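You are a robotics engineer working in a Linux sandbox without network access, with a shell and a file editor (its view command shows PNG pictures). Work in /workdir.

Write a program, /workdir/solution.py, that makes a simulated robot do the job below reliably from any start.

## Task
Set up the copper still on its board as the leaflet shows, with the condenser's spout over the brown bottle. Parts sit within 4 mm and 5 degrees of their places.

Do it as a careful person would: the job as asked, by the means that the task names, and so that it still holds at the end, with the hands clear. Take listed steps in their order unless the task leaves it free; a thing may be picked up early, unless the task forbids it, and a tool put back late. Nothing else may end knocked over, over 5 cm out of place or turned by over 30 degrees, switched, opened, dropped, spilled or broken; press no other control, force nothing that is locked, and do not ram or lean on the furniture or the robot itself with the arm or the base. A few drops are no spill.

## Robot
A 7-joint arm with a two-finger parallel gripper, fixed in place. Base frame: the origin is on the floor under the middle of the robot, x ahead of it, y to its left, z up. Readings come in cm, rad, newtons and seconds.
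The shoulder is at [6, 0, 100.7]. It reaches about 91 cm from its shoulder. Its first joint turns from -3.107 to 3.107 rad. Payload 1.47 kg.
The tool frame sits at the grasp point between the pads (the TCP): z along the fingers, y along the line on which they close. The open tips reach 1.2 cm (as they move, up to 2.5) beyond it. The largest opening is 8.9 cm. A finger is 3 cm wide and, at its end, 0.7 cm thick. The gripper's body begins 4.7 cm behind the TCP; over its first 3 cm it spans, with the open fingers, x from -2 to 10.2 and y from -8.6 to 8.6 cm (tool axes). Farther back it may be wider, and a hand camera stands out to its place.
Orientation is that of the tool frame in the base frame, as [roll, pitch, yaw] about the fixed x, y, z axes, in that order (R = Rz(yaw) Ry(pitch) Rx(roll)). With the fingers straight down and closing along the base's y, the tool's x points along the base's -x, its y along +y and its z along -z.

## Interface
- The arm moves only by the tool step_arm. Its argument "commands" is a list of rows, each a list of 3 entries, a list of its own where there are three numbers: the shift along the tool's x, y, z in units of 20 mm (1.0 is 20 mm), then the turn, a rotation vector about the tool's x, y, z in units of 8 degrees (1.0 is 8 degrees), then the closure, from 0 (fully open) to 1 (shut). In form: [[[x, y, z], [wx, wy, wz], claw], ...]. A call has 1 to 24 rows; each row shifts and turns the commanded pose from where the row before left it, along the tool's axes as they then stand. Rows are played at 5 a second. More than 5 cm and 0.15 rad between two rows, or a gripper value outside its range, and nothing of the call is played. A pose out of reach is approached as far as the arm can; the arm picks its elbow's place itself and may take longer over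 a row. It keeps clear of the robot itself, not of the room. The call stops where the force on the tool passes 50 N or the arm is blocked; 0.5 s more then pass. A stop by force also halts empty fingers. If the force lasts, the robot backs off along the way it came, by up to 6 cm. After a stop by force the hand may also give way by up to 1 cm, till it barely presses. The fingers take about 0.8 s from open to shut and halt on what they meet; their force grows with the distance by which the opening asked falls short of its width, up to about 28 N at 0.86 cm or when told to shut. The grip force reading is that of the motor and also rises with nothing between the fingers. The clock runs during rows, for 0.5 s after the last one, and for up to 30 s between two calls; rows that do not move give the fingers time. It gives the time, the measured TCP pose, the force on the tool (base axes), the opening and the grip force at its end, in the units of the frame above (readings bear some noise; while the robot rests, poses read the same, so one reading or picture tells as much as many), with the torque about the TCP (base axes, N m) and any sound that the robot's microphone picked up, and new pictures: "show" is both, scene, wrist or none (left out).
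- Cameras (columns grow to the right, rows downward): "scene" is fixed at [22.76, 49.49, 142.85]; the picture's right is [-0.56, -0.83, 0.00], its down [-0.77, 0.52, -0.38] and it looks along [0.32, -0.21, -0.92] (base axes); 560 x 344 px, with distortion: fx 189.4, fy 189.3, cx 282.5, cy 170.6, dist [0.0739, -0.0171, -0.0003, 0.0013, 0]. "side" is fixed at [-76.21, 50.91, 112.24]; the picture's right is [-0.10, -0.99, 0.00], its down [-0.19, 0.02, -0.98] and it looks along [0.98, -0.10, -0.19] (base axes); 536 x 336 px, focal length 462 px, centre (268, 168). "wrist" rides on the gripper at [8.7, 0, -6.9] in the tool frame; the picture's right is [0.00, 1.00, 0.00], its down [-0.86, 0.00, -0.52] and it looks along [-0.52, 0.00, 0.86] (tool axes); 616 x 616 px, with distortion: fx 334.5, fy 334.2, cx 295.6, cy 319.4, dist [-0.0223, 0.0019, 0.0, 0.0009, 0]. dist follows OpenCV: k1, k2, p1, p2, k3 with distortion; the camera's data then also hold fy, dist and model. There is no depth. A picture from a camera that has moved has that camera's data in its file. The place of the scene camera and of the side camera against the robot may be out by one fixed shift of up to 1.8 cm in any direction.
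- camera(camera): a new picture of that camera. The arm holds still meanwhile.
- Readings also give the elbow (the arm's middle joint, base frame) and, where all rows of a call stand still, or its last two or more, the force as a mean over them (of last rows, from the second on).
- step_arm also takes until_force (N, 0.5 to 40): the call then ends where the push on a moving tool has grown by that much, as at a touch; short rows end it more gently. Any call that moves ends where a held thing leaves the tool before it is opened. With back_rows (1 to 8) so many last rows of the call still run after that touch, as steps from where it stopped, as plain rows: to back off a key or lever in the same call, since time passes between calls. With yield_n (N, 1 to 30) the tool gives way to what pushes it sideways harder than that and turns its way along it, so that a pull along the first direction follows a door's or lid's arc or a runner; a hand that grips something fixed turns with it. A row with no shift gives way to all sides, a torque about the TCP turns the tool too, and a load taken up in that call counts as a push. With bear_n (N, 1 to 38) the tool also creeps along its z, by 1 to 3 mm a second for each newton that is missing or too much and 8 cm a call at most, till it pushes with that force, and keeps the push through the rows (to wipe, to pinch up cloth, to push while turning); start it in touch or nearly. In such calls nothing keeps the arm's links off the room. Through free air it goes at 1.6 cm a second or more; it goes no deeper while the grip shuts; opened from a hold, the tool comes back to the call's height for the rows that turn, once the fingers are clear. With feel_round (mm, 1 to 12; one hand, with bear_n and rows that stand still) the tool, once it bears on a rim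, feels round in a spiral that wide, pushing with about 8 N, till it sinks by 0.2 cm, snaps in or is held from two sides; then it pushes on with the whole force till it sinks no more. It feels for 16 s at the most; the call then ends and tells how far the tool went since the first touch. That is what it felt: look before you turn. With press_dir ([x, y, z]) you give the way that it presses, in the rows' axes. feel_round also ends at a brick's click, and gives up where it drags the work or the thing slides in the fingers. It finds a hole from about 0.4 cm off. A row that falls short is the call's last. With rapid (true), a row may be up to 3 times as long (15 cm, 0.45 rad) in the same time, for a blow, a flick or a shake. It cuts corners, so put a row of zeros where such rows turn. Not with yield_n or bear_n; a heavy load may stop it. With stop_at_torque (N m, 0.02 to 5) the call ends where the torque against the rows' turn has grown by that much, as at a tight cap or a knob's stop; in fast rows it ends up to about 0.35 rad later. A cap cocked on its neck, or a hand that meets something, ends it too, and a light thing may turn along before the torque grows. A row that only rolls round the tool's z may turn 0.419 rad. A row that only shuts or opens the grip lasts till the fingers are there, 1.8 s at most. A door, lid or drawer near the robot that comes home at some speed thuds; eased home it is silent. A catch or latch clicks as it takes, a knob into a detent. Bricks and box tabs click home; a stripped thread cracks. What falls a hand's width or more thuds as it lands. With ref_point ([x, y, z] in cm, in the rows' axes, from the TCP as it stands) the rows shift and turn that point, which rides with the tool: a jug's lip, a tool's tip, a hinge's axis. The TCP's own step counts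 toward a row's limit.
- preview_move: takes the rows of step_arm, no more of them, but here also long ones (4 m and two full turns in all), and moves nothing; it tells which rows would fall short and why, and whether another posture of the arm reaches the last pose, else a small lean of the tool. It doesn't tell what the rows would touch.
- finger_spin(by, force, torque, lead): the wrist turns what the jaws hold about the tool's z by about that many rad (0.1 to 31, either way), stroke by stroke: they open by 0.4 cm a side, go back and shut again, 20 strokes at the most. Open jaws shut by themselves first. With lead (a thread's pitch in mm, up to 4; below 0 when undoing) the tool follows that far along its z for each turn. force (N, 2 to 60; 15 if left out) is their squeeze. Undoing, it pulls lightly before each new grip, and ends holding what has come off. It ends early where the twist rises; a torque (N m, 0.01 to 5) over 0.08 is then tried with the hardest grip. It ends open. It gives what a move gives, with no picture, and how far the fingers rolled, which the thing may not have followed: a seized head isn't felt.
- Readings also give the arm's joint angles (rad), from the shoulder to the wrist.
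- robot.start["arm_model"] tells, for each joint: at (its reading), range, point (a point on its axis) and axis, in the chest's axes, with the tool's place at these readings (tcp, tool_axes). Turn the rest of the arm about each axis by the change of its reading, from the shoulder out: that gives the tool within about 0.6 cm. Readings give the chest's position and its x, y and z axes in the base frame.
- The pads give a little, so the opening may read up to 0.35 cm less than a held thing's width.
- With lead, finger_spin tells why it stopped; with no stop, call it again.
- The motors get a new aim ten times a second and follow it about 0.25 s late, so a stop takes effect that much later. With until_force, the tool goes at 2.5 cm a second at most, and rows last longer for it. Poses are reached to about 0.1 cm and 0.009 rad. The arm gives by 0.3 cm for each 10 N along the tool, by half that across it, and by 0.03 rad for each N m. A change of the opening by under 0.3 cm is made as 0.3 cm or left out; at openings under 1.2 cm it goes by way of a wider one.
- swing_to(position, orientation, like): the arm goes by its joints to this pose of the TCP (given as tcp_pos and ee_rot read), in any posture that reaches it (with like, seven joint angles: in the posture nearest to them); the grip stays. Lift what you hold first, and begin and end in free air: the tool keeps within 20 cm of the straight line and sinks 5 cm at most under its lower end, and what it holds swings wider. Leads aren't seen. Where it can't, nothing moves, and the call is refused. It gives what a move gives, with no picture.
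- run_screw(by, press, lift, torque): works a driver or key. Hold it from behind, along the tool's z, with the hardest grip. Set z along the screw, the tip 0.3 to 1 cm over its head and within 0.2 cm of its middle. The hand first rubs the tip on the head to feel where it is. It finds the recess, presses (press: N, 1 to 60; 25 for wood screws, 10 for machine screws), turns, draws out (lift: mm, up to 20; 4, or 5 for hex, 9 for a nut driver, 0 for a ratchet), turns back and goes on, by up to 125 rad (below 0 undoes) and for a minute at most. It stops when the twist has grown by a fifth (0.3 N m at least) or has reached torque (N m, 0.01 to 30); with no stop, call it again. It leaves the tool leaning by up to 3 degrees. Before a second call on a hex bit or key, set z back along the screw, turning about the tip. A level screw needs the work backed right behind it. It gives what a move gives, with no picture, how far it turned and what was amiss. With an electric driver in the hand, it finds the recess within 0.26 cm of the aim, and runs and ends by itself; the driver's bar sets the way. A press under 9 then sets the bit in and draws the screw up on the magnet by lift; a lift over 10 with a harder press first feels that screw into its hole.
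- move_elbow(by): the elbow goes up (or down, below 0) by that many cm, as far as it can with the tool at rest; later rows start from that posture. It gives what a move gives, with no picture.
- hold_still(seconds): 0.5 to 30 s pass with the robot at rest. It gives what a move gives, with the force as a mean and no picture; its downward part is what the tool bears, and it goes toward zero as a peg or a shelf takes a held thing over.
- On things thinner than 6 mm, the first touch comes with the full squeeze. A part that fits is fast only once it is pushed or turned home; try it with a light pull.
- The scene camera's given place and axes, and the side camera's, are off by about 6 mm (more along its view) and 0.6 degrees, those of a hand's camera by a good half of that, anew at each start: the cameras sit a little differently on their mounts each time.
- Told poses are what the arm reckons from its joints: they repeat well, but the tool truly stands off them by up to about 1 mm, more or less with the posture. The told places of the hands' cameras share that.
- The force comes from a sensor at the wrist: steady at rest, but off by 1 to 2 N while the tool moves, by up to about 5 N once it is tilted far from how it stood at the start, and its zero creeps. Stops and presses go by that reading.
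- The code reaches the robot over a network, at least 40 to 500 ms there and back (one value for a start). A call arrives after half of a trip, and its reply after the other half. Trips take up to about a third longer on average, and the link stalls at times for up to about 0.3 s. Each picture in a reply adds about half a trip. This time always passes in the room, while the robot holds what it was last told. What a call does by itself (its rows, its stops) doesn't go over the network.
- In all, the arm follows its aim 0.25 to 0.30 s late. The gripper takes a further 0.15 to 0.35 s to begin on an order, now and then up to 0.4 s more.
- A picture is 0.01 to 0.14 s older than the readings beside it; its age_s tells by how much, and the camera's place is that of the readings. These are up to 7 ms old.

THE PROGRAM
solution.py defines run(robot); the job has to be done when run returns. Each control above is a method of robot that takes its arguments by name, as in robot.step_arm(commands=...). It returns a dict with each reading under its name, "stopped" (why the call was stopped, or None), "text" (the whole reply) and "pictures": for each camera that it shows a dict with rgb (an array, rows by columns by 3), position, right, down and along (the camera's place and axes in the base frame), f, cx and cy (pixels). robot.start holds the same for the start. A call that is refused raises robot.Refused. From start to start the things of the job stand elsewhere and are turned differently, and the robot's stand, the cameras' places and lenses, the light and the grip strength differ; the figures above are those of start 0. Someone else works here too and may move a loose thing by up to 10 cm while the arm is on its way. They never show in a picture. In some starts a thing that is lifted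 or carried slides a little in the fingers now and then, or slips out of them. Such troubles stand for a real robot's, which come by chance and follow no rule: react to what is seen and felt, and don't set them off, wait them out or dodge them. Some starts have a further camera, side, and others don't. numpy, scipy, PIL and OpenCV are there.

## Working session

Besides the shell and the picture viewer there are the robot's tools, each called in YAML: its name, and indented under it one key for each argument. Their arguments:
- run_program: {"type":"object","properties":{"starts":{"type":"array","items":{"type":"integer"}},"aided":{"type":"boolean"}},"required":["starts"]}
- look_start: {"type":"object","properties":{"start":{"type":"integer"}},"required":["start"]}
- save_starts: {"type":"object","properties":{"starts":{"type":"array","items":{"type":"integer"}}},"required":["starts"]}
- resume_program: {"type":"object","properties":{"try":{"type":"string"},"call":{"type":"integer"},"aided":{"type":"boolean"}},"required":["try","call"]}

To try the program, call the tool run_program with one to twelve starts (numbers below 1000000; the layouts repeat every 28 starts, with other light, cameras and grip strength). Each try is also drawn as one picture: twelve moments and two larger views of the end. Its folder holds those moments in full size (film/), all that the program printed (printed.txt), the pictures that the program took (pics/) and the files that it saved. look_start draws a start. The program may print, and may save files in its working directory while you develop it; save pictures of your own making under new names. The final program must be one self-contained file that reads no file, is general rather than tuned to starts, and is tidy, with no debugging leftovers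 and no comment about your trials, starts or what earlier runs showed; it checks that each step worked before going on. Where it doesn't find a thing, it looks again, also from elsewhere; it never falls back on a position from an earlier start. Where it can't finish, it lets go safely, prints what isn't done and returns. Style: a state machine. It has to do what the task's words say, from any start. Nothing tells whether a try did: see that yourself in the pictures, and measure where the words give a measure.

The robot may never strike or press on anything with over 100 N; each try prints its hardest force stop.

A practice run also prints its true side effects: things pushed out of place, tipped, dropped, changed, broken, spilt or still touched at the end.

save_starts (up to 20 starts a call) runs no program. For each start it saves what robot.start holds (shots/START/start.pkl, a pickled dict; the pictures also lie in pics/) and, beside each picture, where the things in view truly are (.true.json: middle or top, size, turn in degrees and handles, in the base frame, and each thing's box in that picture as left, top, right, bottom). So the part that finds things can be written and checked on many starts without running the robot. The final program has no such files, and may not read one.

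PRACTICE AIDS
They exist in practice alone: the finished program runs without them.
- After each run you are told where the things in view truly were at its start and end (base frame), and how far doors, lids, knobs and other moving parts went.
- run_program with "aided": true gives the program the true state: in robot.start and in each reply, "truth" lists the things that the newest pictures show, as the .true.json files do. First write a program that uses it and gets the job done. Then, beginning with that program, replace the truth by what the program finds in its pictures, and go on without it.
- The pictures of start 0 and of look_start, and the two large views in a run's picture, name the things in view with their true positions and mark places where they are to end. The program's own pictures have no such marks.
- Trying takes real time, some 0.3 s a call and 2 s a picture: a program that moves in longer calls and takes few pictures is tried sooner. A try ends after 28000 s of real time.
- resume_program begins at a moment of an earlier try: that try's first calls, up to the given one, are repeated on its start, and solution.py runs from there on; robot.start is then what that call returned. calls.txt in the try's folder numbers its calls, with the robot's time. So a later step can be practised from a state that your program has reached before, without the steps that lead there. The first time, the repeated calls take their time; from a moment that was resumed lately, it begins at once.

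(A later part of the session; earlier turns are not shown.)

```bash
cd /workdir; cat src/10_geometry.py src/20_kit.py
```

```text
"""Sets up the copper still on its board.

The wrist camera finds the board and the parts by fitting their shapes to pictures from several sides. The parts
then go on in the leaflet's order: each is looked at closely, gripped, measured in the fingers, lowered till it
bears on its base, and looked at again. A part that was moved or has slipped out is searched for and taken anew.
The steps are the states of the class Job, at the end of this file.
"""

import copy
import itertools
from collections import Counter
from dataclasses import dataclass
from functools import cache, cached_property, reduce

import cv2
import numpy as np
from scipy.interpolate import CubicSpline
from scipy.ndimage import gaussian_filter
from scipy.optimize import least_squares
from scipy.sparse.csgraph import dijkstra
from scipy.spatial.transform import Rotation

# ---------------------------------------------------------------------------
# Geometry (cm and rad throughout)
# ---------------------------------------------------------------------------

UP = np.array([0.0, 0.0, 1.0])
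rad = np.radians


def vec(*values):
    return np.array(values, float)


def norm(v):
    return np.sqrt(np.einsum("...i,...i->...", v, v))


def unit(v):
    return v / np.maximum(norm(v), 1e-9)[..., None]


def wrap(angle):
    return (angle + np.pi) % (2 * np.pi) - np.pi


def rotation(vector):
    return cv2.Rodrigues(np.asarray(vector, float))[0]


def angle_between(a, b):
    return float(np.arctan2(norm(np.cross(a, b)), a @ b))


def turn_onto(a, b):
    """The least rotation that takes direction a to direction b."""
    axis = np.cross(a, b)
    if norm(axis) < 1e-6:
        axis = np.cross(a, vec(0.6, 0.8, 0.1))
    return rotation(unit(axis) * angle_between(a, b))


def level(heading, length=1.0):
    return length * vec(np.cos(heading), np.sin(heading), 0.0)


class Pose:
    def __init__(self, p=(0, 0, 0), R=None):
        self.p = np.array(p, float)
        self.R = np.eye(3) if R is None else np.array(R, float)

    @staticmethod
    def upright(p, yaw=0.0):
        return Pose(p, rotation(UP * yaw))

    def __call__(self, points):
        return np.asarray(points, float) @ self.R.T + self.p

    def __matmul__(self, other):
        return Pose(self(other.p), self.R @ other.R)

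    def local(self, points):
        return (np.asarray(points, float) - self.p) @ self.R

    def inverse(self):
        return Pose(-self.p @ self.R, self.R.T)

    def shifted(self, by):
        return Pose(self.p + by, self.R)

    def turned(self, R, about):
        return Pose(about + R @ (self.p - about), R @ self.R)

    def near(self, other, distance, angle):
        return norm(self.p - other.p) < distance and Rotation.from_matrix(self.R.T @ other.R).magnitude() < angle

    @property
    def axis(self):
        return self.R[:, 2]

    @property
    def yaw(self):
        return float(np.arctan2(self.R[1, 0], self.R[0, 0]))

    @property
    def lean(self):
        return angle_between(self.axis, UP)


def spun(pose, degrees):
    """The pose turned about its own axis by each of these angles."""
    return [pose @ Pose.upright((0, 0, 0), turn) for turn in rad(degrees)]


def subdivide(points, spacing):
    """A polyline with points added so that no piece is longer than spacing."""
    points = np.asarray(points, float)
    pieces = [np.linspace(a, b, int(np.ceil(norm(b - a) / spacing - 1e-6)), endpoint=False)
              for a, b in zip(points, points[1:])]
    return np.vstack(pieces + [points[-1:]])


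def curve(*points):
    """A smooth line through the points."""
    points = np.array(points, float)
    length = np.r_[0, np.cumsum(norm(np.diff(points, axis=0)))]
    return list(CubicSpline(length, points)(np.linspace(0, length[-1], int(length[-1] / 0.3) + 2)))


def circles(rings, spacing):
    """Points round (radius, height) rings: the ring of each, and its way out and along."""
    counts = np.clip((2 * np.pi * rings[:, 0] / spacing).astype(int), 12, 72) * (rings[:, 0] > 0.05)
    ring = np.repeat(np.arange(len(rings)), counts)
    phi = np.concatenate([np.arange(n) * 2 * np.pi / max(n, 1) for n in counts])
    out = np.c_[np.cos(phi), np.sin(phi), 0 * phi]
    return out * rings[ring, :1] + UP * rings[ring, 1:], ring, out, np.cross(UP, out)


class Lathe:
    """A solid of revolution about z. Its (radius, height) outline runs up the outside."""

    CELL = 0.025

    def __init__(self, material, outline, at=(0, 0, 0)):
        self.material, self.at = material, vec(*at)
        self.outline = outline = np.array(outline, float)
        self.ring = subdivide(np.vstack([outline, outline[:1]]), 0.35)[:-1]
        step = np.roll(self.ring, -1, 0) - self.ring
        self.middle, self.way = self.ring + step / 2, unit(step)
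        self.normal = self.way[:, ::-1] * [1, -1]
        self.corner = np.sum(self.way * np.roll(self.way, 1, 0), 1) < np.cos(rad(33))
        self.rim = circles(self.ring, 0.3)
        reach, low, high = outline[:, 0].max(), outline[:, 1].min(), outline[:, 1].max()
        self.box = self.at + [[-reach, -reach, low], [reach, reach, high]]
        self.origin = vec(0, low - 2)
        solid = np.zeros((int((high - low + 4) / self.CELL), int((reach + 2) / self.CELL)), np.uint8)
        cv2.fillPoly(solid, [np.round((outline - self.origin) / self.CELL).astype(np.int32)], 1)
        self.field = self.CELL * (cv2.distanceTransform(1 - solid, cv2.DIST_L2, 5)
                                  - np.maximum(cv2.distanceTransform(solid, cv2.DIST_L2, 5) - 1, 0))

    def distance(self, points):
        q = points - self.at
        cell = np.stack([np.hypot(q[..., 0], q[..., 1]), q[..., 2] - self.origin[1]], -1) / self.CELL
        inside = np.clip(cell, 0, np.array(self.field.shape[::-1]) - 1)
        index = (inside + 0.5).astype(int)
        return self.field[index[..., 1], index[..., 0]] + norm(cell - inside) * self.CELL

    def contour(self, eye):
        """Points and tangents of the rims and of the outline seen from eye."""
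        eye = eye - self.at
        points, ring, out, along = self.rim
        offset = self.normal[:, 1] * (eye[2] - self.middle[:, 1]) - self.normal[:, 0] * self.middle[:, 0]
        toward = out @ eye
        after = self.normal[ring, 0] * toward + offset[ring] > 0
        before = self.normal[ring - 1, 0] * toward + offset[ring - 1] > 0
        shown = np.where(self.corner[ring], after | before, after != before)
        cosine = -offset / np.maximum(self.normal[:, 0] * np.hypot(eye[0], eye[1]), 1e-6)
        side = np.tile(np.flatnonzero((np.abs(cosine) < 1) & (self.normal[:, 0] > 0.2)), 2)
        phi = np.arctan2(eye[1], eye[0]) + np.arccos(cosine[side]) * np.repeat([1, -1], len(side) // 2)
        out = np.c_[np.cos(phi), np.sin(phi), 0 * phi]
        limb = out * self.middle[side, :1] + UP * self.middle[side, 1:]
        return (np.vstack([points[shown], limb]) + self.at,
                np.vstack([along[shown], out * self.way[side, :1] + UP * self.way[side, 1:]]))

    def surface(self):
        points, ring, out, _ = circles(self.middle[::2], 0.7)
        normal = self.normal[::2][ring]
        return points + self.at, out * normal[:, :1] + UP * normal[:, 1:]


class Tube:
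    """A round bar along a polyline."""

    def __init__(self, material, radius, line):
        self.material, self.radius, self.line = material, radius, np.array(line, float)
        dense = subdivide(self.line, 0.3)
        self.middle, self.way = (dense[1:] + dense[:-1]) / 2, unit(np.diff(dense, axis=0))
        self.box = np.array([self.line.min(0) - radius, self.line.max(0) + radius])

    def distance(self, points):
        start, step = self.line[:-1], np.diff(self.line, axis=0)
        q = points[..., None, :] - start
        share = np.clip(np.sum(q * step, -1) / np.sum(step * step, -1), 0, 1)
        return norm(q - share[..., None] * step).min(-1) - self.radius

    def contour(self, eye):
        across = unit(np.cross(self.way, eye - self.middle)) * self.radius
        return np.vstack([self.middle + across, self.middle - across]), np.vstack([self.way] * 2)

    def surface(self):
        middle, way = self.middle[::2], self.way[::2]
        u = unit(np.cross(way, vec(0.01, 1, 0)))
        normal = np.vstack([np.cos(a) * u + np.sin(a) * np.cross(way, u) for a in np.arange(6) * np.pi / 3])
        return np.tile(middle, (6, 1)) + self.radius * normal, normal


class Block:
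    """A box between two corners."""

    def __init__(self, material, low, high, spacing=0.6):
        self.material, self.box, self.spacing = material, np.sort(np.array([low, high], float), 0), spacing

    def distance(self, points):
        q = np.abs(points - (self.box[1] + self.box[0]) / 2) - (self.box[1] - self.box[0]) / 2
        farthest = np.maximum(np.maximum(q[..., 0], q[..., 1]), q[..., 2])
        return norm(np.maximum(q, 0)) + np.minimum(farthest, 0)

    def ticks(self, axis, spacing):
        edges = np.linspace(*self.box[:, axis], int(np.ceil(np.ptp(self.box[:, axis]) / spacing)) + 1)
        return (edges[1:] + edges[:-1]) / 2

    def contour(self, eye):
        lines = [np.array(list(itertools.product(
            *[self.ticks(k, self.spacing) if k == axis else self.box[:, k] for k in range(3)])))
            for axis in range(3)]
        return np.vstack(lines), np.repeat(np.eye(3), [len(line) for line in lines], 0)

    def surface(self):
        faces = [np.array(list(itertools.product(
            *[[self.box[end, k]] if k == axis else self.ticks(k, 2 * self.spacing) for k in range(3)])))
            for end in range(2) for axis in range(3)]
        return np.vstack(faces), np.repeat(np.vstack([-np.eye(3), np.eye(3)]), [len(f) for f in faces], 0)


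class Shape:
    """A rigid thing made of solids."""

    def __init__(self, *solids):
        self.solids = solids
        corners = np.vstack([solid.box for solid in solids])
        self.bounds = Block(None, corners.min(0), corners.max(0))
        self.centre = self.bounds.box.mean(0)
        self.height = self.bounds.box[1, 2]
        self.keyed = not all(isinstance(solid, Lathe) and not solid.at[:2].any() for solid in solids)  # not round
        skins = [solid.surface() for solid in solids]
        points, normals = (np.vstack(column) for column in zip(*skins))
        materials = np.repeat([solid.material for solid in solids], [len(skin[0]) for skin in skins])
        bare = self.distance(points + 0.08 * normals) > 0.02
        self.skin, self.normals, self.materials = points[bare], normals[bare], materials[bare]

    def distance(self, points, within=0.3):
        """Signed distance to the surface, cut off at within."""
        flat = points.reshape(-1, 3)
        result = np.full(len(flat), float(within))
        for solid in self.solids:
            x, y, z = ((flat > solid.box[0] - within) & (flat < solid.box[1] + within)).T
            near = np.flatnonzero(x & y & z)
            if len(near):
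                result[near] = np.minimum(result[near], solid.distance(flat[near]))
        return result.reshape(points.shape[:-1])

    def hides(self, points, eye):
        """Which points this shape covers as seen from eye."""
        ray = unit(eye - points)
        with np.errstate(divide="ignore", invalid="ignore"):
            crossing = (self.bounds.box[:, None] - points) / ray
        enter = np.maximum(np.nanmax(crossing.min(0), 1), 0.1)
        leave = np.minimum(np.nanmin(crossing.max(0), 1), norm(eye - points))
        through = np.flatnonzero(leave > enter)
        hidden = np.zeros(len(points), bool)
        if len(through):
            steps = enter[through, None] + (leave - enter)[through, None] * np.linspace(0, 1, 40) ** 1.4
            probes = points[through, None] + steps[..., None] * ray[through, None]
            hidden[through] = self.distance(probes, 0.0).min(1) < -0.04
        return hidden

    def contour(self, eye):
        points, tangents = (np.vstack(column) for column in zip(*[s.contour(eye) for s in self.solids]))
        shown = ~self.hides(points, eye) & (self.distance(points, 0.0) > -0.04)
        return points[shown], tangents[shown]

    def face(self, eye):
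        """Surface points seen from eye: place, material and the area each shows."""
        area = np.sum(self.normals * unit(eye - self.skin), 1)
        front = np.flatnonzero(area > 0.25)
        front = front[~self.hides(self.skin[front], eye)]
        return self.skin[front], self.materials[front], area[front]


# ---------------------------------------------------------------------------
# The kit. Each shape has its origin in the middle of its foot and z up.
# ---------------------------------------------------------------------------

WOOD, WALNUT, COPPER, BRASS, IRON, GLASS, PALE = range(7)
OPEN = 8.87  # the hand's largest opening


def rod(material, radius, low, high, at=(0, 0, 0)):
    return Lathe(material, [(0, low), (radius, low), (radius, high), (0, high)], at)


def sleeve(material, outer, inner, low, high, at=(0, 0, 0)):
    return Lathe(material, [(inner, low), (outer, low), (outer, high), (inner, high)], at)


BURNER = Shape(
    Lathe(BRASS, [(0, 0), (2.37, 0), (2.42, 1.9), (2.37, 2.14), (1.08, 2.7), (1.08, 3.42), (0, 3.42)]),
    rod(PALE, 0.32, 3.42, 4.26))
BOTTLE = Shape(
    Lathe(GLASS, [(0, 0), (1.84, 0), (1.81, 5.0), (1.1, 6.05), (1.09, 7.2), (0.83, 7.2), (0.83, 3), (0, 3)]))
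STOVE = Shape(sleeve(IRON, 4.3, 3.95, 0, 5.6))
POT = Shape(
    Lathe(COPPER, [(0, 0), (3.7, 0), (3.7, 0.8),
                   *curve((4.45, 0.8), (4.84, 1.8), (4.92, 2.8), (4.43, 4.5), (2.8, 5.75)),
                   (2.8, 7.8), (2.62, 7.8), (2.5, 5.6), (1.87, 5.6), (1.87, 5.3), (4.4, 3.5), (0, 0.4)]))
SIEVE = Shape(rod(PALE, 2.34, 0, 0.28), rod(PALE, 0.29, 0.28, 2.38), rod(BRASS, 0.68, 2.38, 3.58))
COLUMN = Shape(
    sleeve(BRASS, 2.35, 2.0, 0, 1.0),
    Lathe(COPPER, [(2.0, 1.0), (2.8, 1.0), (2.82, 5.2), (2.62, 5.2), (2.55, 4.7), (2.5, 1.3), (2.0, 1.3)]))
HEAD = Shape(
    rod(BRASS, 2.35, 0, 1.0),
    Lathe(COPPER, [(0, 1), *curve((2.86, 1), (3.3, 1.8), (3.42, 2.55), (3.0, 3.66), (2.04, 4.45), (1.13, 5.17)),
                   (0.97, 5.62), (0, 5.62)]),
    Lathe(BRASS, [(0, 5.62), (0.97, 5.62), (0.97, 7.22), (0.83, 7.22), (0.62, 6.8), (0.62, 5.7), (0, 5.7)]))
CUP = Shape(
    Lathe(COPPER, [(0, 0), (2.89, 0), (2.9, 6.6), (2.68, 6.6), (2.63, 0.4), (0, 0.4)]),
    Tube(BRASS, 0.3, [(2.9, 0, 1.8), (6.0, 0, 1.3), (6.7, 0, 0.9), (6.75, 0, 0.3)]))
COIL = Shape(
    sleeve(COPPER, 2.38, 1.88, 0, 5.22),
    Lathe(BRASS, [(0, 6.9), (0.97, 6.9), (0.97, 9.0), (0.83, 9.0), (0.65, 8.6), (0.65, 7.4), (0, 7.4)]))
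PIPE = Shape(
    Tube(COPPER, 0.49, [(0, 0, 7.8), (0, 0, 8.55), (0.18, 0, 9.05), (0.65, 0, 9.32), (1.3, 0, 9.27), (10.55, 0, 5.93),
                        (11.15, 0, 5.55), (11.5, 0, 5.0), (11.6, 0, 4.45), (11.6, 0, 2.4)]),
    *[Lathe(BRASS, [(0, 0), (0.4, 0), (0.5, 0.7), (0.5, 2.0), (0, 2.0)], at) for at in ((0, 0, 5.38), (11.6, 0, 0))],
    Lathe(BRASS, [(0, 9.3), (0.55, 9.3), (0.78, 9.75), (0.78, 11.8), (0.48, 11.8), (0.3, 11.4), (0.3, 9.6), (0, 9.6)],
          (1.55, 0, 0)))
DIAL = Shape(
    Lathe(PALE, [(0, 0), (0.19, 0.15), (0.19, 1.95), (0.58, 1.95), (0.58, 2.55),
                 (1.46, 2.55), (1.46, 3.68), (0, 3.68)]))

# The board's frame: origin under its middle, y along it to the burner's ring, x to the leaflet.
PLANK = Shape(Block(WALNUT, (-6.0, -14, 0), (6.0, 14, 1.6), 1.0))
BIG_RING = Shape(Lathe(BRASS, [(2.55, 0), (3.83, 0), (3.8, 0.4), (3.62, 0.78), (2.78, 0.78), (2.58, 0.4)]))
SMALL_RING = Shape(sleeve(BRASS, 2.42, 2.1, 0, 0.87))
STAND = Shape(Lathe(BRASS, [(0, 0), (1.97, 0), (1.97, 0.38), (0.88, 1.2), (0.88, 7.6), (3.5, 7.6), (3.5, 9.1),
                            (3.28, 9.1), (3.05, 8.5), (3.02, 8.1), (0, 8.1)]))
FITTINGS = {"plank": (PLANK, (0, 0, 0)), "big ring": (BIG_RING, (0, 7.35, 1.6)),
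            "stand": (STAND, (0, -4.18, 1.6)), "small ring": (SMALL_RING, (0, -10.87, 1.6))}
BOARD = Shape(PLANK.solids[0], *[Lathe(BRASS, shape.solids[0].outline, at)
                                 for shape, at in FITTINGS.values() if shape is not PLANK])

# The rack, in the frame of the pipe that stands in it.
RACK = Shape(
    Block(WALNUT, (-1.7, -1.7, -0.8), (18.4, 1.7, 0), 1.0),
    rod(WALNUT, 1.25, 0, 7.0), rod(WALNUT, 1.25, 0, 2.0, (11.6, 0, 0)), rod(WALNUT, 1.25, 0, 2.0, (16.7, 0, 0)))
# The parts that don't stand by themselves, and the poses in which the rack can hold them.
RACKED = {"pipe": [Pose.upright((0, 0, 0), yaw) for yaw in rad([0, 35, -35, 215, 145])],
          "thermometer": [Pose((16.7, 0, 0.05))]}

# The leaflet's frame: origin in the middle of its lower edge, y along that edge, z up its face.
LEAFLET = Shape(Block(PALE, (0, -21, 0), (0.4, 21, 30.5), 1.5))
LEAFLET_PLACE = Pose((6, -10, 0), rotation(vec(0, rad(18.3), 0)))  # roughly, in the board's frame
LEAFLET_FOOT = Shape(Block(PALE, (0, -21, 0), (13, 21, 0.4), 5.0))

# What the arm keeps out of, in the board's frame. The surroundings: wall, window sill, counter and what is on it.
TABLE = Shape(Block(WOOD, (-22.8, -36.5, -5), (21.5, 37.2, 0), 50.0))
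CLUTTER = Shape(Block(WOOD, (-22.8, -36.5, -5), (21.5, 37.2, 13), 50.0))
SURROUNDINGS = Shape(*[Block(WOOD, low, high, 50.0) for low, high in (
    ((21.4, -90, -5), (40, 90, 90)),
    ((15.4, 10.3, 21.7), (21.5, 90, 25.3)),
    ((-45, -90, -5), (21.5, -37.2, 18.4)),
    ((-35, -90, 18), (21.5, -46, 43)))])


@dataclass(frozen=True, eq=False)
class Hold:
    """A stretch of a part that the fingers can take, from low to high along the z of a frame on the part.

    It is round about that z or, if flat, has two faces across the frame's y."""
    width: float
    low: float
    high: float
    frame: Pose = Pose()
    flat: bool = False

    @property
    def opening(self):
        return min(self.width + 1.6, OPEN)

    def fills(self, gap, leeway):
        """Whether shut fingers that stand so far apart are on it."""
        return abs(gap - self.width + 0.1) < min(leeway, 0.6 * self.width)


def from_below(height):
    return Pose(UP * height, rotation(vec(np.pi, 0, 0)))


def along(*ends):
    """The holds on a straight stretch of the pipe, from either end; x and z of the ends are given."""
    ends = [vec(x, 0, z) for x, z in ends]
    return [Hold(1.0, 0, norm(b - a), Pose(a, rotation(vec(0, np.arctan2(*(b - a)[::2]), 0))))
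            for a, b in (ends, ends[::-1])]


def by_faces(thickness, low, high, height):
    """The holds on the two ends of a disc or drum whose middle is at that height."""
    frames = [Pose(UP * height, rotation(vec(way * np.pi / 2, 0, 0))) for way in (-1, 1)]
    return [Hold(thickness, low, high, frame, flat=True) for frame in frames]


@dataclass(frozen=True)
class Part:
    name: str
    shape: Shape
    base: str  # what it goes on
    seat: float  # the height of its foot over the foot of its base
    depth: float  # how far it goes in
    holds: tuple  # the best first


def lying_lean(shape):
    """How far a part leans when it rests on its side."""
    return rad({POT: 116, SIEVE: 117, HEAD: 120}.get(shape, 90))


PIPE_SPAN, WELL = 11.6, vec(1.55, 0, 0)
CUP_BODY, SPOUT = Shape(CUP.solids[0]), Shape(CUP.solids[1])

# In the leaflet's order.
PARTS = {part.name: part for part in (
    Part("burner", BURNER, "big ring", 0.0, 0.75,
         (Hold(4.84, 0.92, 2.0), Hold(4.84, 0, 2.0, from_below(2.0)))),
    Part("bottle", BOTTLE, "small ring", 0.0, 0.87,
         (Hold(3.7, 2.3, 5.0), Hold(3.7, 3.4, 5.0), Hold(2.16, 6.0, 7.2), Hold(3.7, 2.0, 5.0, from_below(5.0)))),
    Part("stove", STOVE, "big ring", 0.0, 0.75,
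         (Hold(8.6, 2.6, 5.6), Hold(8.6, 3.8, 5.6), *by_faces(5.6, 2.6, 4.3, 2.8))),
    Part("pot", POT, "stove", 4.8, 0.8,
         (Hold(5.64, 5.95, 7.8),)),
    Part("sieve", SIEVE, "pot", 5.6, 2.2,
         (Hold(1.36, 1.95, 3.58), Hold(1.36, 2.45, 3.58), Hold(4.68, -0.8, 0.28, from_below(0.28)))),
    Part("column", COLUMN, "pot", 6.8, 1.0,
         (Hold(5.64, 1.9, 5.2), Hold(5.64, 3.2, 5.2), Hold(5.64, 1.2, 4.2, from_below(5.2)),
          *by_faces(5.2, 1.0, 2.8, 2.6))),
    Part("head", HEAD, "column", 4.2, 1.0,
         (Hold(1.92, 5.4, 7.22), Hold(6.84, 1.6, 3.1), Hold(6.84, 3.7, 5.2, from_below(7.22)))),
    Part("cup", CUP, "stand", 8.1, 1.0,
         (Hold(5.78, 3.0, 6.6), Hold(5.78, 4.5, 6.6), Hold(5.78, 2.5, 6.6, from_below(6.6)))),
    Part("coil", COIL, "cup", 0.4, 6.2,
         (Hold(1.92, 6.8, 9.0), Hold(1.92, 7.5, 9.0), Hold(4.76, 2.2, 5.2), Hold(4.76, 2.2, 5.2, from_below(5.2)))),
    Part("pipe", PIPE, "coil", 7.4, 2.1,
         (Hold(1.56, 10.15, 11.8, Pose(WELL)), *along((3.3, 8.55), (6.7, 7.32)), *along((6.7, 7.32), (10.5, 5.95)),
          *along((11.6, 0.3), (11.6, 4.6)), *along((0, 5.4), (0, 8.7)))),
    Part("thermometer", DIAL, "pipe", 9.8, 1.95,
         (Hold(2.94, 2.1, 3.68), Hold(2.94, 2.6, 3.68), Hold(2.94, 0.15, 1.13, from_below(3.68)),
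          *by_faces(1.13, 0.72, 1.46, 3.115),
          Hold(0.38, 1.9, 3.6, from_below(3.68)), Hold(0.38, -1.2, 1.8), Hold(0.38, 0.3, 1.8))))}
```

```bash
cd /workdir; cat src/30_camera.py src/35_calibrate.py src/40_fit.py src/50_find.py
```

```text
# ---------------------------------------------------------------------------
# Pictures
# ---------------------------------------------------------------------------

BINS = 12

# How each material looks, in logarithms of the colours. Brightness: mean, spread. Red over green: mean,
# change with brightness, spread. Green over blue: mean, change with brightness, with redness, spread.
PALETTE = np.array([
    [-0.05, 0.27, 0.20, -0.20, 0.06, 0.47, -0.11, 1.2, 0.08],  # WOOD
    [-0.75, 0.32, 0.33, -0.18, 0.08, 0.49, 0.15, 1.3, 0.10],  # WALNUT
    [-0.57, 0.42, 0.73, -0.45, 0.14, 0.77, 0.34, 1.0, 0.17],  # COPPER
    [-0.43, 0.44, 0.33, -0.30, 0.09, 1.19, 0.46, 2.0, 0.27],  # BRASS
    [-1.75, 0.44, 0.14, -0.03, 0.08, 0.19, 0.05, 0.9, 0.08],  # IRON
    [-1.53, 0.46, 0.53, 0.05, 0.17, 0.43, 0.19, 0.5, 0.15],  # GLASS
    [-0.05, 0.40, 0.02, -0.03, 0.07, 0.09, 0.00, 1.2, 0.08],  # PALE
], np.float32)


def sample(image, uv):
    """Values of an image between its pixels; uv has rows and columns of (u, v)."""
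    return cv2.remap(image, uv.astype(np.float32), None, cv2.INTER_LINEAR, borderMode=cv2.BORDER_REPLICATE)


def finger_reach(width):
    """How far the finger tips stand beyond the TCP: they swing on links as they shut."""
    return float(np.sqrt(5.5 ** 2 - (width / 2 - 0.89) ** 2) - 3.0)


class Mount:
    """How far the wrist camera truly sits from where it is said to be."""

    SPREAD = vec(0.006, 0.006, 0.006, 0.3, 0.3, 0.3)

    def __init__(self):
        self.error = np.zeros(6)

    def set(self, error, views):
        self.error = error.copy()
        for view in views:
            view.update()

    def correct(self, told):
        return told @ Pose(self.error[3:], rotation(self.error[:3]))


class View:
    """One picture of the wrist camera."""

    def __init__(self, picture, tool, width, mount):
        self.rgb = np.ascontiguousarray(picture["rgb"])
        u, _, vt = np.linalg.svd(np.array([picture["right"], picture["down"], picture["along"]], float).T)
        self.told = Pose(picture["position"], u @ vt)
        self.K = np.array([[picture["f"], 0, picture["cx"]],
                           [0, picture.get("fy", picture["f"]), picture["cy"]], [0, 0, 1]], float)
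        self.dist = np.array(picture.get("dist", np.zeros(5)), float)
        self.tool, self.width, self.mount = tool, width, mount
        self.maps = {}
        self.update()
        self.free = self.beside_hand()

    def update(self):
        self.pose = self.mount.correct(self.told)

    def imagined(self, tool):
        """What would be in sight with the hand at another pose."""
        view = copy.copy(self)
        view.pose, view.tool = tool @ self.tool.inverse() @ self.pose, tool
        return view

    def project(self, points):
        c = self.pose.local(points)
        depth = np.maximum(c[..., 2], 0.5)
        x, y = np.clip(c[..., 0] / depth, -2, 2), np.clip(c[..., 1] / depth, -2, 2)
        k1, k2, p1, p2 = self.dist[:4]
        r2 = x * x + y * y
        gain = 1 + r2 * (k1 + k2 * r2)
        u = self.K[0, 0] * (x * gain + 2 * p1 * x * y + p2 * (r2 + 2 * x * x)) + self.K[0, 2]
        v = self.K[1, 1] * (y * gain + p1 * (r2 + 2 * y * y) + 2 * p2 * x * y) + self.K[1, 2]
        return np.stack([np.where(c[..., 2] > 0.5, u, -1e3), v], -1)

    def rays(self, uv):
        """Lines of sight through pixels, in the camera's axes."""
        flat = cv2.undistortPoints(np.asarray(uv, float).reshape(-1, 1, 2), self.K, self.dist).reshape(-1, 2)
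        return np.c_[flat, np.ones(len(flat))]

    def beside_hand(self):
        """The pixels that the hand leaves free."""
        free = np.zeros(self.rgb.shape[:2], np.uint8)
        free[3:-3, 3:-3] = 1
        half, tip = self.width / 2, finger_reach(self.width)
        covers = [[(x, y, z) for x in (-2, 2.1) for y in (-5, 5) for z in (-6.5, -4.4)]]
        for side in (-1, 1):
            covers.append([(x, side * (half + y), tip - z) for x in (-1.55, 1.55)
                           for y, z in ((-0.05, -0.1), (0.75, -0.1), (1.15, 1.8), (1.15, 4), (-0.05, 4))])
            covers.append([(x, side * (half + y), tip - z) for x in (-1.9, 1.9)
                           for y, z in ((0, 3.8), (1.4, 3.8), (4, 6.3), (-1.5, 7.3))])
        for cover in covers:
            cv2.fillConvexPoly(free, cv2.convexHull(self.project(self.tool(cover)).astype(np.int32)), 0)
        return cv2.erode(free, np.ones((5, 5), np.uint8)).astype(bool)

    def without(self, *things):
        """The view less the pixels that these things take up."""
        free = self.free.astype(np.uint8)
        for thing in things:
            for solid in thing.shape.solids:
                uv = self.project(thing.pose(solid.surface()[0])).astype(np.int32)
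                uv = uv[uv[:, 0] > -1000]
                for patch in uv[:, None] if isinstance(solid, Tube) or not len(uv) else [uv]:
                    cv2.fillConvexPoly(free, cv2.convexHull(patch), 0)
                    cv2.polylines(free, [cv2.convexHull(patch)], True, 0, 16 if len(patch) == 1 else 9)
        view = copy.copy(self)
        view.free, view.maps = free.astype(bool), {"colours": self.colours()}
        return view

    def pixel(self, uv):
        """Flat index of the nearest pixel."""
        rows, columns = self.free.shape
        return (np.clip(uv[..., 1] + 0.5, 0, rows - 1).astype(np.int32) * columns
                + np.clip(uv[..., 0] + 0.5, 0, columns - 1).astype(np.int32))

    def shows(self, uv):
        return self.free.ravel()[self.pixel(uv)]

    def colours(self):
        """For each pixel, how likely each material is."""
        if "colours" not in self.maps:
            r, g, b = np.log(cv2.GaussianBlur(self.rgb.astype(np.float32), (0, 0), 1.2) + 8).reshape(-1, 3).T
            likeness = []
            for light, light_spread, red, red_slope, red_spread, yellow, slope, red_share, spread in PALETTE:
                brighter, redder = (r + g) / 2 - 5 - light, r - g - red
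                apart = ((brighter / light_spread) ** 2 + ((redder - red_slope * brighter) / red_spread) ** 2
                         + ((g - b - yellow - slope * brighter - red_share * redder) / spread) ** 2)
                likeness.append((1 + apart / 4) ** -3.5 / (light_spread * red_spread * spread))
            self.maps["colours"] = (np.stack(likeness, 1) / (sum(likeness)[:, None] + 0.3)).astype(np.float16)
        return self.maps["colours"]

    def gradients(self):
        """Colour gradients along u and v, as shares of the brightness nearby."""
        if "gradients" not in self.maps:
            image = cv2.GaussianBlur(self.rgb.astype(np.float32), (0, 0), 0.8)
            light = cv2.GaussianBlur(image.mean(2), (0, 0), 5)[..., None] + 30
            self.maps["gradients"] = [cv2.Sobel(image, cv2.CV_32F, *order) / (8 * light)
                                      for order in ((1, 0), (0, 1))]
        return self.maps["gradients"]

    def edges(self):
        """For each of BINS directions, how much more of an edge each pixel is than its surroundings."""
        if "edges" not in self.maps:
            gu, gv = self.gradients()
            uu, vv, uv = (cv2.GaussianBlur((a * b).sum(2), (0, 0), 0.8) for a, b in ((gu, gu), (gv, gv), (gu, gv)))
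            strength = np.hypot(uu - vv, 2 * uv)
            direction = np.arctan2(2 * uv, uu - vv)
            strength = strength / (strength + 0.04 ** 2) * self.free
            layers = []
            for k in range(BINS):
                layer = strength * np.maximum(np.cos(direction - np.float32(2 * np.pi * k / BINS)), 0) ** 3
                layer = (layer - cv2.blur(layer, (21, 21))) * self.free
                layers.append(np.clip(127 * layer, -127, 127).astype(np.int8).ravel())
            self.maps["edges"] = np.array(layers)
        return self.maps["edges"]

    def nearest_edge(self, uv, normal, reach):
        """Offset along the normal to the likeliest edge within reach pixels, and how clear it is."""
        steps = np.arange(-reach - 1, reach + 1.01, 0.5)
        line = uv[:, None] + steps[:, None] * normal[:, None]
        gu, gv = (sample(g, line) for g in self.gradients())
        nu, nv = normal[:, :1, None], normal[:, 1:, None]
        across, along = np.sum((gu * nu + gv * nv) ** 2, 2), np.sum((gv * nu - gu * nv) ** 2, 2)
        profile = np.sqrt(across) * (across / (across + along + 1e-12)) ** 2
        left, centre, right = profile[:, :-2], profile[:, 1:-1], profile[:, 2:]
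        clear = centre / (centre + 0.04) * ((centre >= left) & (centre > right))
        best = np.arange(len(uv)), np.argmax(clear * np.exp(-(steps[1:-1] / reach) ** 2), 1)
        bend = np.minimum(left[best] - 2 * centre[best] + right[best], -1e-9)
        return steps[1:-1][best[1]] + np.clip(0.25 * (left[best] - right[best]) / bend, -0.5, 0.5), clear[best]


# ---------------------------------------------------------------------------
# The camera's mount and the table's height, from spots that several pictures show
# ---------------------------------------------------------------------------

# A finger's edges as the camera sees them, from the middle of the pad's end.
FINGER_EDGES = [((1.1, 0, -0.12), (-1.1, 0, -0.12)), ((-1.4, 0, -0.4), (-1.4, 0, -2.2)),
                ((1.5, 0.3, -0.09), (1.5, 0.55, -0.09))]


def spots(view):
    if "spots" not in view.maps:
        finder = cv2.SIFT_create(1500, contrastThreshold=0.015, enable_precise_upscale=True)
        keys, marks = finder.detectAndCompute(cv2.cvtColor(view.rgb, cv2.COLOR_RGB2GRAY), view.free.astype(np.uint8))
        view.maps["spots"] = (view.rays([key.pt for key in keys]), marks) if len(keys) > 8 else None
    return view.maps["spots"]


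def shared_spots(views):
    """For pairs of views, the lines of sight to the spots that both show."""
    pairs = []
    for a, b in itertools.combinations([view for view in views if spots(view)], 2):
        if norm(a.told.p - b.told.p) > 3:
            found = cv2.BFMatcher().knnMatch(spots(a)[1], spots(b)[1], k=2)
            index = np.array([(best.queryIdx, best.trainIdx) for best, second in found
                              if best.distance < 0.75 * second.distance])
            if len(index) >= 8:
                pairs.append((a, b, spots(a)[0][index[:, 0]], spots(b)[0][index[:, 1]]))
    return pairs


def skew(a, b, from_a, from_b):
    """By how many pixels each two lines of sight miss one another."""
    base = b.pose.p - a.pose.p
    in_a, in_b = np.cross(base, from_b @ b.pose.R.T) @ a.pose.R, np.cross(base, from_a @ a.pose.R.T) @ b.pose.R
    return a.K[0, 0] * np.sum(from_a * in_a, 1) / np.hypot(norm(in_a[:, :2]), norm(in_b[:, :2]))


def meeting_points(a, b, from_a, from_b):
    u, v = unit(from_a @ a.pose.R.T), unit(from_b @ b.pose.R.T)
    across = np.cross(u, v)
    depth = np.sum(np.cross(b.pose.p - a.pose.p, v) * across, 1) / np.maximum(norm(across) ** 2, 1e-9)
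    return (a.pose.p + depth[:, None] * u)[(depth > 0) & (norm(across) > 0.15)]


def finger_marks(views, reach):
    """Points on the open fingers' outline, where the views show them, and the outline's normals there."""
    blend = copy.copy(views[0])
    blend.rgb, blend.maps = np.mean([view.rgb for view in views], 0), {}
    corner = vec(0, blend.width / 2, finger_reach(blend.width))
    marks = []
    for side, edge in itertools.product((-1, 1), FINGER_EDGES):
        points = blend.tool((corner + np.linspace(*edge, 6)) * [1, side, 1])
        uv = blend.project(points)
        normal = np.tile(unit(uv[-1] - uv[0])[::-1] * [1, -1], (len(uv), 1))
        marks.append((points, uv + blend.nearest_edge(uv, normal, reach)[0][:, None] * normal, normal))
    return [np.vstack(column) for column in zip(*marks)]


def calibrate(mount, views):
    """Correct the mount till the views, all taken with the hand open, agree. Returns the spots' places."""
    def misfit(error, chosen, points, uv, normal):
        mount.set(error, views)
        fingers = np.sum((views[0].project(points) - uv) * normal, 1)
        doubt = np.tile(0.1 * error / Mount.SPREAD, 400)  # in small shares, which the robust loss doesn't soften
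        return np.concatenate([skew(*pair) for pair in chosen] + [fingers] * 4 + [doubt])

    pairs, chosen = shared_spots(views), []
    for gate, scale, reach in ((12, 3, 24), (4, 1.2, 10), (2, 0.6, 4), (1.5, 0.5, 3)):
        kept = [np.abs(skew(*pair)) < gate for pair in pairs]
        chosen = [(a, b, p[keep], q[keep]) for (a, b, p, q), keep in zip(pairs, kept) if keep.sum() >= 8]
        mount.set(least_squares(misfit, mount.error, args=(chosen, *finger_marks(views, reach)),
                                loss="cauchy", f_scale=scale, x_scale=Mount.SPREAD).x, views)
    return np.vstack([np.zeros((0, 3))] + [meeting_points(*pair) for pair in chosen])


def table_height(points):
    """The height at which the spots crowd most, between knee and chest."""
    heights = points[(points[:, 2] > 45) & (points[:, 2] < 100), 2]
    if len(heights) < 10:
        return None
    crowd = np.exp(-((heights[:, None] - heights[::1 + len(heights) // 800]) / 0.5) ** 2).sum(0)
    height = heights[::1 + len(heights) // 800][crowd.argmax()]
    return float(np.median(heights[np.abs(heights - height) < 0.6]))


# ---------------------------------------------------------------------------
# Fitting shapes to pictures
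# ---------------------------------------------------------------------------

FALLEN = rad(25)  # the lean from which a part no longer counts as standing


@dataclass
class Thing:
    shape: Shape
    pose: Pose

    @property
    def centre(self):
        return self.pose(self.shape.centre)

    @property
    def upright(self):
        return self.pose.lean < rad(1)

    @property
    def fallen(self):
        return self.pose.lean > FALLEN

    @property
    def bottom(self):
        return self.pose(self.shape.skin)[:, 2].min()

    def sinks_into(self, table):
        return self.bottom < table - 0.6

    def lifted_onto(self, table):
        """The thing raised if it reaches a little into the table."""
        if self.sinks_into(table):
            return self
        return Thing(self.shape, self.pose.shifted(UP * max(table - self.bottom, 0)))

    def hides(self, points, eye):
        return self.shape.hides(self.pose.local(points), self.pose.local(eye))

    def distance(self, points, within):
        return self.shape.distance(self.pose.local(points), within)


def in_sight(view, points, others):
    seen = view.shows(view.project(points))
    for other in others:
        if seen.any():
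            seen[seen] = ~other.hides(points[seen], view.pose.p)
    return seen


def visible_contour(view, thing, others=()):
    """The contour points that the view should show, in the thing's frame, and their normals in the picture."""
    points, tangents = thing.shape.contour(thing.pose.local(view.pose.p))
    seen = in_sight(view, thing.pose(points), others)
    points, tangents = points[seen], tangents[seen]
    along = unit(view.project(thing.pose(points + 0.02 * tangents)) - view.project(thing.pose(points)))
    return points, along[:, ::-1] * [1, -1]


def moved(pose, change, pivot):
    """A pose shifted by change[:3] and turned about pivot by change[3:]."""
    return pose.turned(rotation(change[3:]), pivot).shifted(change[:3])


def refine(thing, views, slack, others=(), axes=np.eye(3)):
    """Draw a thing's contour onto the edges nearby.

    slack tells how far it may shift along and turn about each of the axes."""
    spread = np.kron(np.eye(2), axes) * np.asarray(slack, float)
    contours = [(view, *visible_contour(view, thing, others)) for view in views]
    contours = [contour for contour in contours if len(contour[1]) >= 8]
    amount, pose = np.zeros(6), thing.pose
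    for reach in (5, 3, 3, 2, 2) if contours else ():
        equations = []
        for view, points, normal in contours:
            placed = pose(points)
            uv = view.project(placed)
            push = np.stack([np.sum((view.project(placed + 0.01 * e) - uv) * normal, 1) for e in np.eye(3)], 1) / 0.01
            equations.append((np.c_[push, np.cross(placed - thing.centre, push)] @ spread,
                              *view.nearest_edge(uv, normal, reach)))
        rows, offsets, clear = (np.concatenate(column) for column in zip(*equations))
        step = np.zeros(6)
        for _ in range(4):
            trust = 0.3 * clear ** 2 / (1 + ((offsets - rows @ step) / (0.35 * reach)) ** 2)
            step = np.linalg.solve(rows.T @ (rows * trust[:, None]) + np.eye(6), rows.T @ (trust * offsets) - amount)
        amount += step
        pose = moved(thing.pose, spread @ amount, thing.centre)
    return Thing(thing.shape, pose)


# ---------------------------------------------------------------------------
# Finding things
# ---------------------------------------------------------------------------

def edge_match(thing, views, others=(), shifts=np.zeros((1, 3))):
    """How well the thing's contour lies on edges, for each shift of the thing."""
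    total, count = np.zeros(len(shifts)), 12
    for view in views:
        points, normal = visible_contour(view, thing, others)
        stride = 1 + len(points) * len(shifts) // 150000
        direction = np.round(np.arctan2(normal[::stride, 1], normal[::stride, 0]) * BINS / np.pi).astype(int) % BINS
        pixels = view.pixel(view.project(thing.pose(points[::stride]) + shifts[:, None]))
        total += stride * view.edges()[direction, pixels].sum(1) / 127
        count += len(points)
    return total / count


def colour_match(thing, views, others=()):
    """How much of the thing's visible face has its own colours."""
    total, count = 0.0, 4.0
    for view in views:
        points, materials, area = thing.shape.face(thing.pose.local(view.pose.p))
        points = thing.pose(points)
        area = area * in_sight(view, points, others)
        total += area @ view.colours()[view.pixel(view.project(points)), materials]
        count += area.sum()
    return total / count


def match(thing, views, others=()):
    return float(np.sqrt(max(edge_match(thing, views, others)[0], 0) * colour_match(thing, views, others)))


def slide(things, views, others, span, axes=np.eye(3)):
    """Each thing shifted within span to where its contour matches best; the best match first."""
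    pixel = min(norm(view.pose.p - things[0].centre) / view.K[0, 0] for view in views)
    step = max(2.2 * pixel, max(span) / (6 if min(span) else 20))
    shifts = np.array(list(itertools.product(*[step * np.arange(-int(half / step), int(half / step) + 1)
                                               for half in span]))) @ axes.T
    scores = np.array([edge_match(thing, views, others, shifts) for thing in things])
    return [Thing(things[i].shape, things[i].pose.shifted(shifts[scores[i].argmax()]))
            for i in np.argsort(-scores.max(1))]


def snap(thing, views, slack, others=(), span=(1.0, 1.0, 0), turns=(0,)):
    """Shift a thing within span and turn it to where its contour matches best, then refine it."""
    turned = [Thing(thing.shape, thing.pose.turned(rotation(UP * turn), thing.centre)) for turn in turns]
    return refine(slide(turned, views, others, span)[0], views, slack, others)


def share_in_sight(thing, view, others):
    whole = len(thing.shape.contour(thing.pose.local(view.pose.p))[0])
    return len(visible_contour(view, thing, others)[0]) / max(whole, 1)


def best_views(thing, views, others, count):
    """The views that show most of the thing, and largest."""
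    def worth(view):
        return share_in_sight(thing, view, others) / norm(view.pose.p - thing.centre)

    return sorted(views, key=worth, reverse=True)[:count]


def attitudes(shape):
    """Rotations that cover all the ways in which the shape can be turned."""
    step = rad(9 if shape is PIPE else 15)
    spins = np.arange(40) * step if shape is PIPE else [0]
    angles = [(spin, lean, yaw) for lean in np.arange(0, np.pi + 0.01, step) for spin in spins
              for yaw in np.linspace(0, 2 * np.pi, 1 + int(2 * np.pi * abs(np.sin(lean)) / step), endpoint=False)]
    return Rotation.from_euler("zyz", angles).as_matrix()


class Evidence:
    """Cells in a box above the table, and how much each looks like each material from all sides."""

    def __init__(self, views, frame, size, cell):
        self.frame, self.cell = frame, cell  # the frame lies in a lower corner of the box
        cells = frame(np.stack(np.meshgrid(*[np.arange(0, side, cell) for side in size], indexing="ij"), -1))
        total, count = np.float32(0.5 * np.log(0.1)), 0.5
        for view in views:
            uv = view.project(cells)
            seen = view.shows(uv)[..., None]
            total = total + np.log(view.colours()[view.pixel(uv)].astype(np.float32) + 0.1) * seen
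            count = count + seen
        likeness = (np.exp(total / count) - 0.1) * np.clip(count / 2 - 0.25, 0, 1) ** 2
        self.likeness = np.ascontiguousarray(likeness.transpose(3, 0, 1, 2), np.float32)

    @staticmethod
    def probes(shape, lowest):
        """Points that should have the shape's colours (weight above 0) and points round it that should not.

        lowest tells how far the surface at such a point may face down."""
        rows = []
        for material in np.unique(shape.materials):
            own = np.flatnonzero((shape.materials == material) & (shape.normals[:, 2] >= lowest))
            chosen = np.random.default_rng(0).permutation(own)[:50]
            points, normals = shape.skin[chosen], shape.normals[chosen]
            halo = points + 1.4 * normals
            for group, weight in ((points - 0.2 * normals, 1.0), (halo[shape.distance(halo, 1.0) > 0.9], -0.5)):
                rows += [(*point, material, weight * np.sqrt(len(own)) / len(chosen)) for point in group]
        rows = np.array(rows, np.float32)
        return rows[:, :3], rows[:, 3].astype(int), rows[:, 4] / np.maximum(rows[:, 4], 0).sum()

    def padded(self, shape):
        """The likenesses with more cells all round, enough to hold the shape, and how many those are."""
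        rim = int((norm(np.ptp(shape.bounds.box, axis=0)) + 2) / self.cell) + 1
        wider = np.pad(self.likeness, [(0, 0), (rim, rim), (rim, rim), (0, 0)], mode="edge")
        return np.pad(wider, [(0, 0)] * 3 + [(rim, rim)]), rim

    def standing(self, shape, height, spins, count):
        """The likeliest things of that shape that stand upright at that height."""
        (padded, rim), (rows, columns, _) = self.padded(shape), self.likeness.shape[1:]
        points, materials, weights = self.probes(shape, -0.5)
        poses, scores = [Pose.upright(UP * height, 2 * np.pi * i / spins) for i in range(spins)], []
        for pose in poses:
            cells = np.round(pose(points) / self.cell).astype(int) + rim
            scores.append(sum(weight * padded[material, i:i + rows, j:j + columns, k]
                              for (i, j, k), material, weight in zip(cells.tolist(), materials, weights)))
        scores, found, reach = np.array(scores), [], int(np.ceil(1.6 / self.cell))
        least = max(0.3 * scores.max(), 0.02)
        while len(found) < count and scores.max() > least:
            r, i, j = np.unravel_index(scores.argmax(), scores.shape)
            found.append(Thing(shape, self.frame @ poses[r].shifted(self.cell * vec(i, j, 0))))
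            alike = [shape is not BOARD or abs(wrap(pose.yaw - poses[r].yaw)) < rad(30) for pose in poses]
            scores[alike, max(i - reach, 0):i + reach + 1, max(j - reach, 0):j + reach + 1] = 0
        return found

    def tumbled(self, shape, count):
        """For each of the likeliest places, the likeliest things of that shape in any attitude."""
        (padded, rim), size = self.padded(shape), np.ptp(shape.bounds.box, axis=0) / self.cell
        points, materials, weights = self.probes(shape, -1.0)
        anchor, turns = vec(6.05, 0, 7.55) if shape is PIPE else shape.centre, attitudes(shape)
        strides = np.array(padded.strides) // padded.itemsize
        steps = (np.round((points - anchor) @ turns.transpose(0, 2, 1) / self.cell).astype(int) + rim) @ strides[1:]
        steps += materials * strides[0]
        lowest = ((shape.skin - anchor) @ turns[:, 2].T).min(0)
        tint = np.tensordot(np.bincount(materials, np.maximum(weights, 0), len(PALETTE)), self.likeness, 1)
        inner, outer = (gaussian_filter(tint, share * size.min(), mode="nearest") for share in (0.25, 0.7))
        blobs = (inner - 1.4 * outer).ravel()
        cells, groups = np.indices(tint.shape).reshape(3, -1).T, []
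        for _ in range(2 * count):
            near = np.flatnonzero(norm(cells - cells[blobs.argmax()]) < 0.5 * norm(size) + 1)
            spots = cells[near[np.argsort(-blobs[near])[:80 if shape is PIPE else 250]]]
            blobs[near] = -1
            scores = np.array([padded.take(steps + spot @ strides[1:]) @ weights for spot in spots])
            scores[self.cell * spots[:, 2:] + lowest < -1.2] = 0  # it would reach into the table
            best = np.argsort(-scores.max(0))[:70]
            poses = [Pose(self.cell * spots[scores[:, i].argmax()], turns[i]) @ Pose(-anchor) for i in best]
            groups.append((scores.max(), [Thing(shape, self.frame @ pose) for pose in poses]))
        groups.sort(key=lambda group: -group[0])
        return [things for score, things in groups[:count] if score > max(0.3 * groups[0][0], 0.02)]
```

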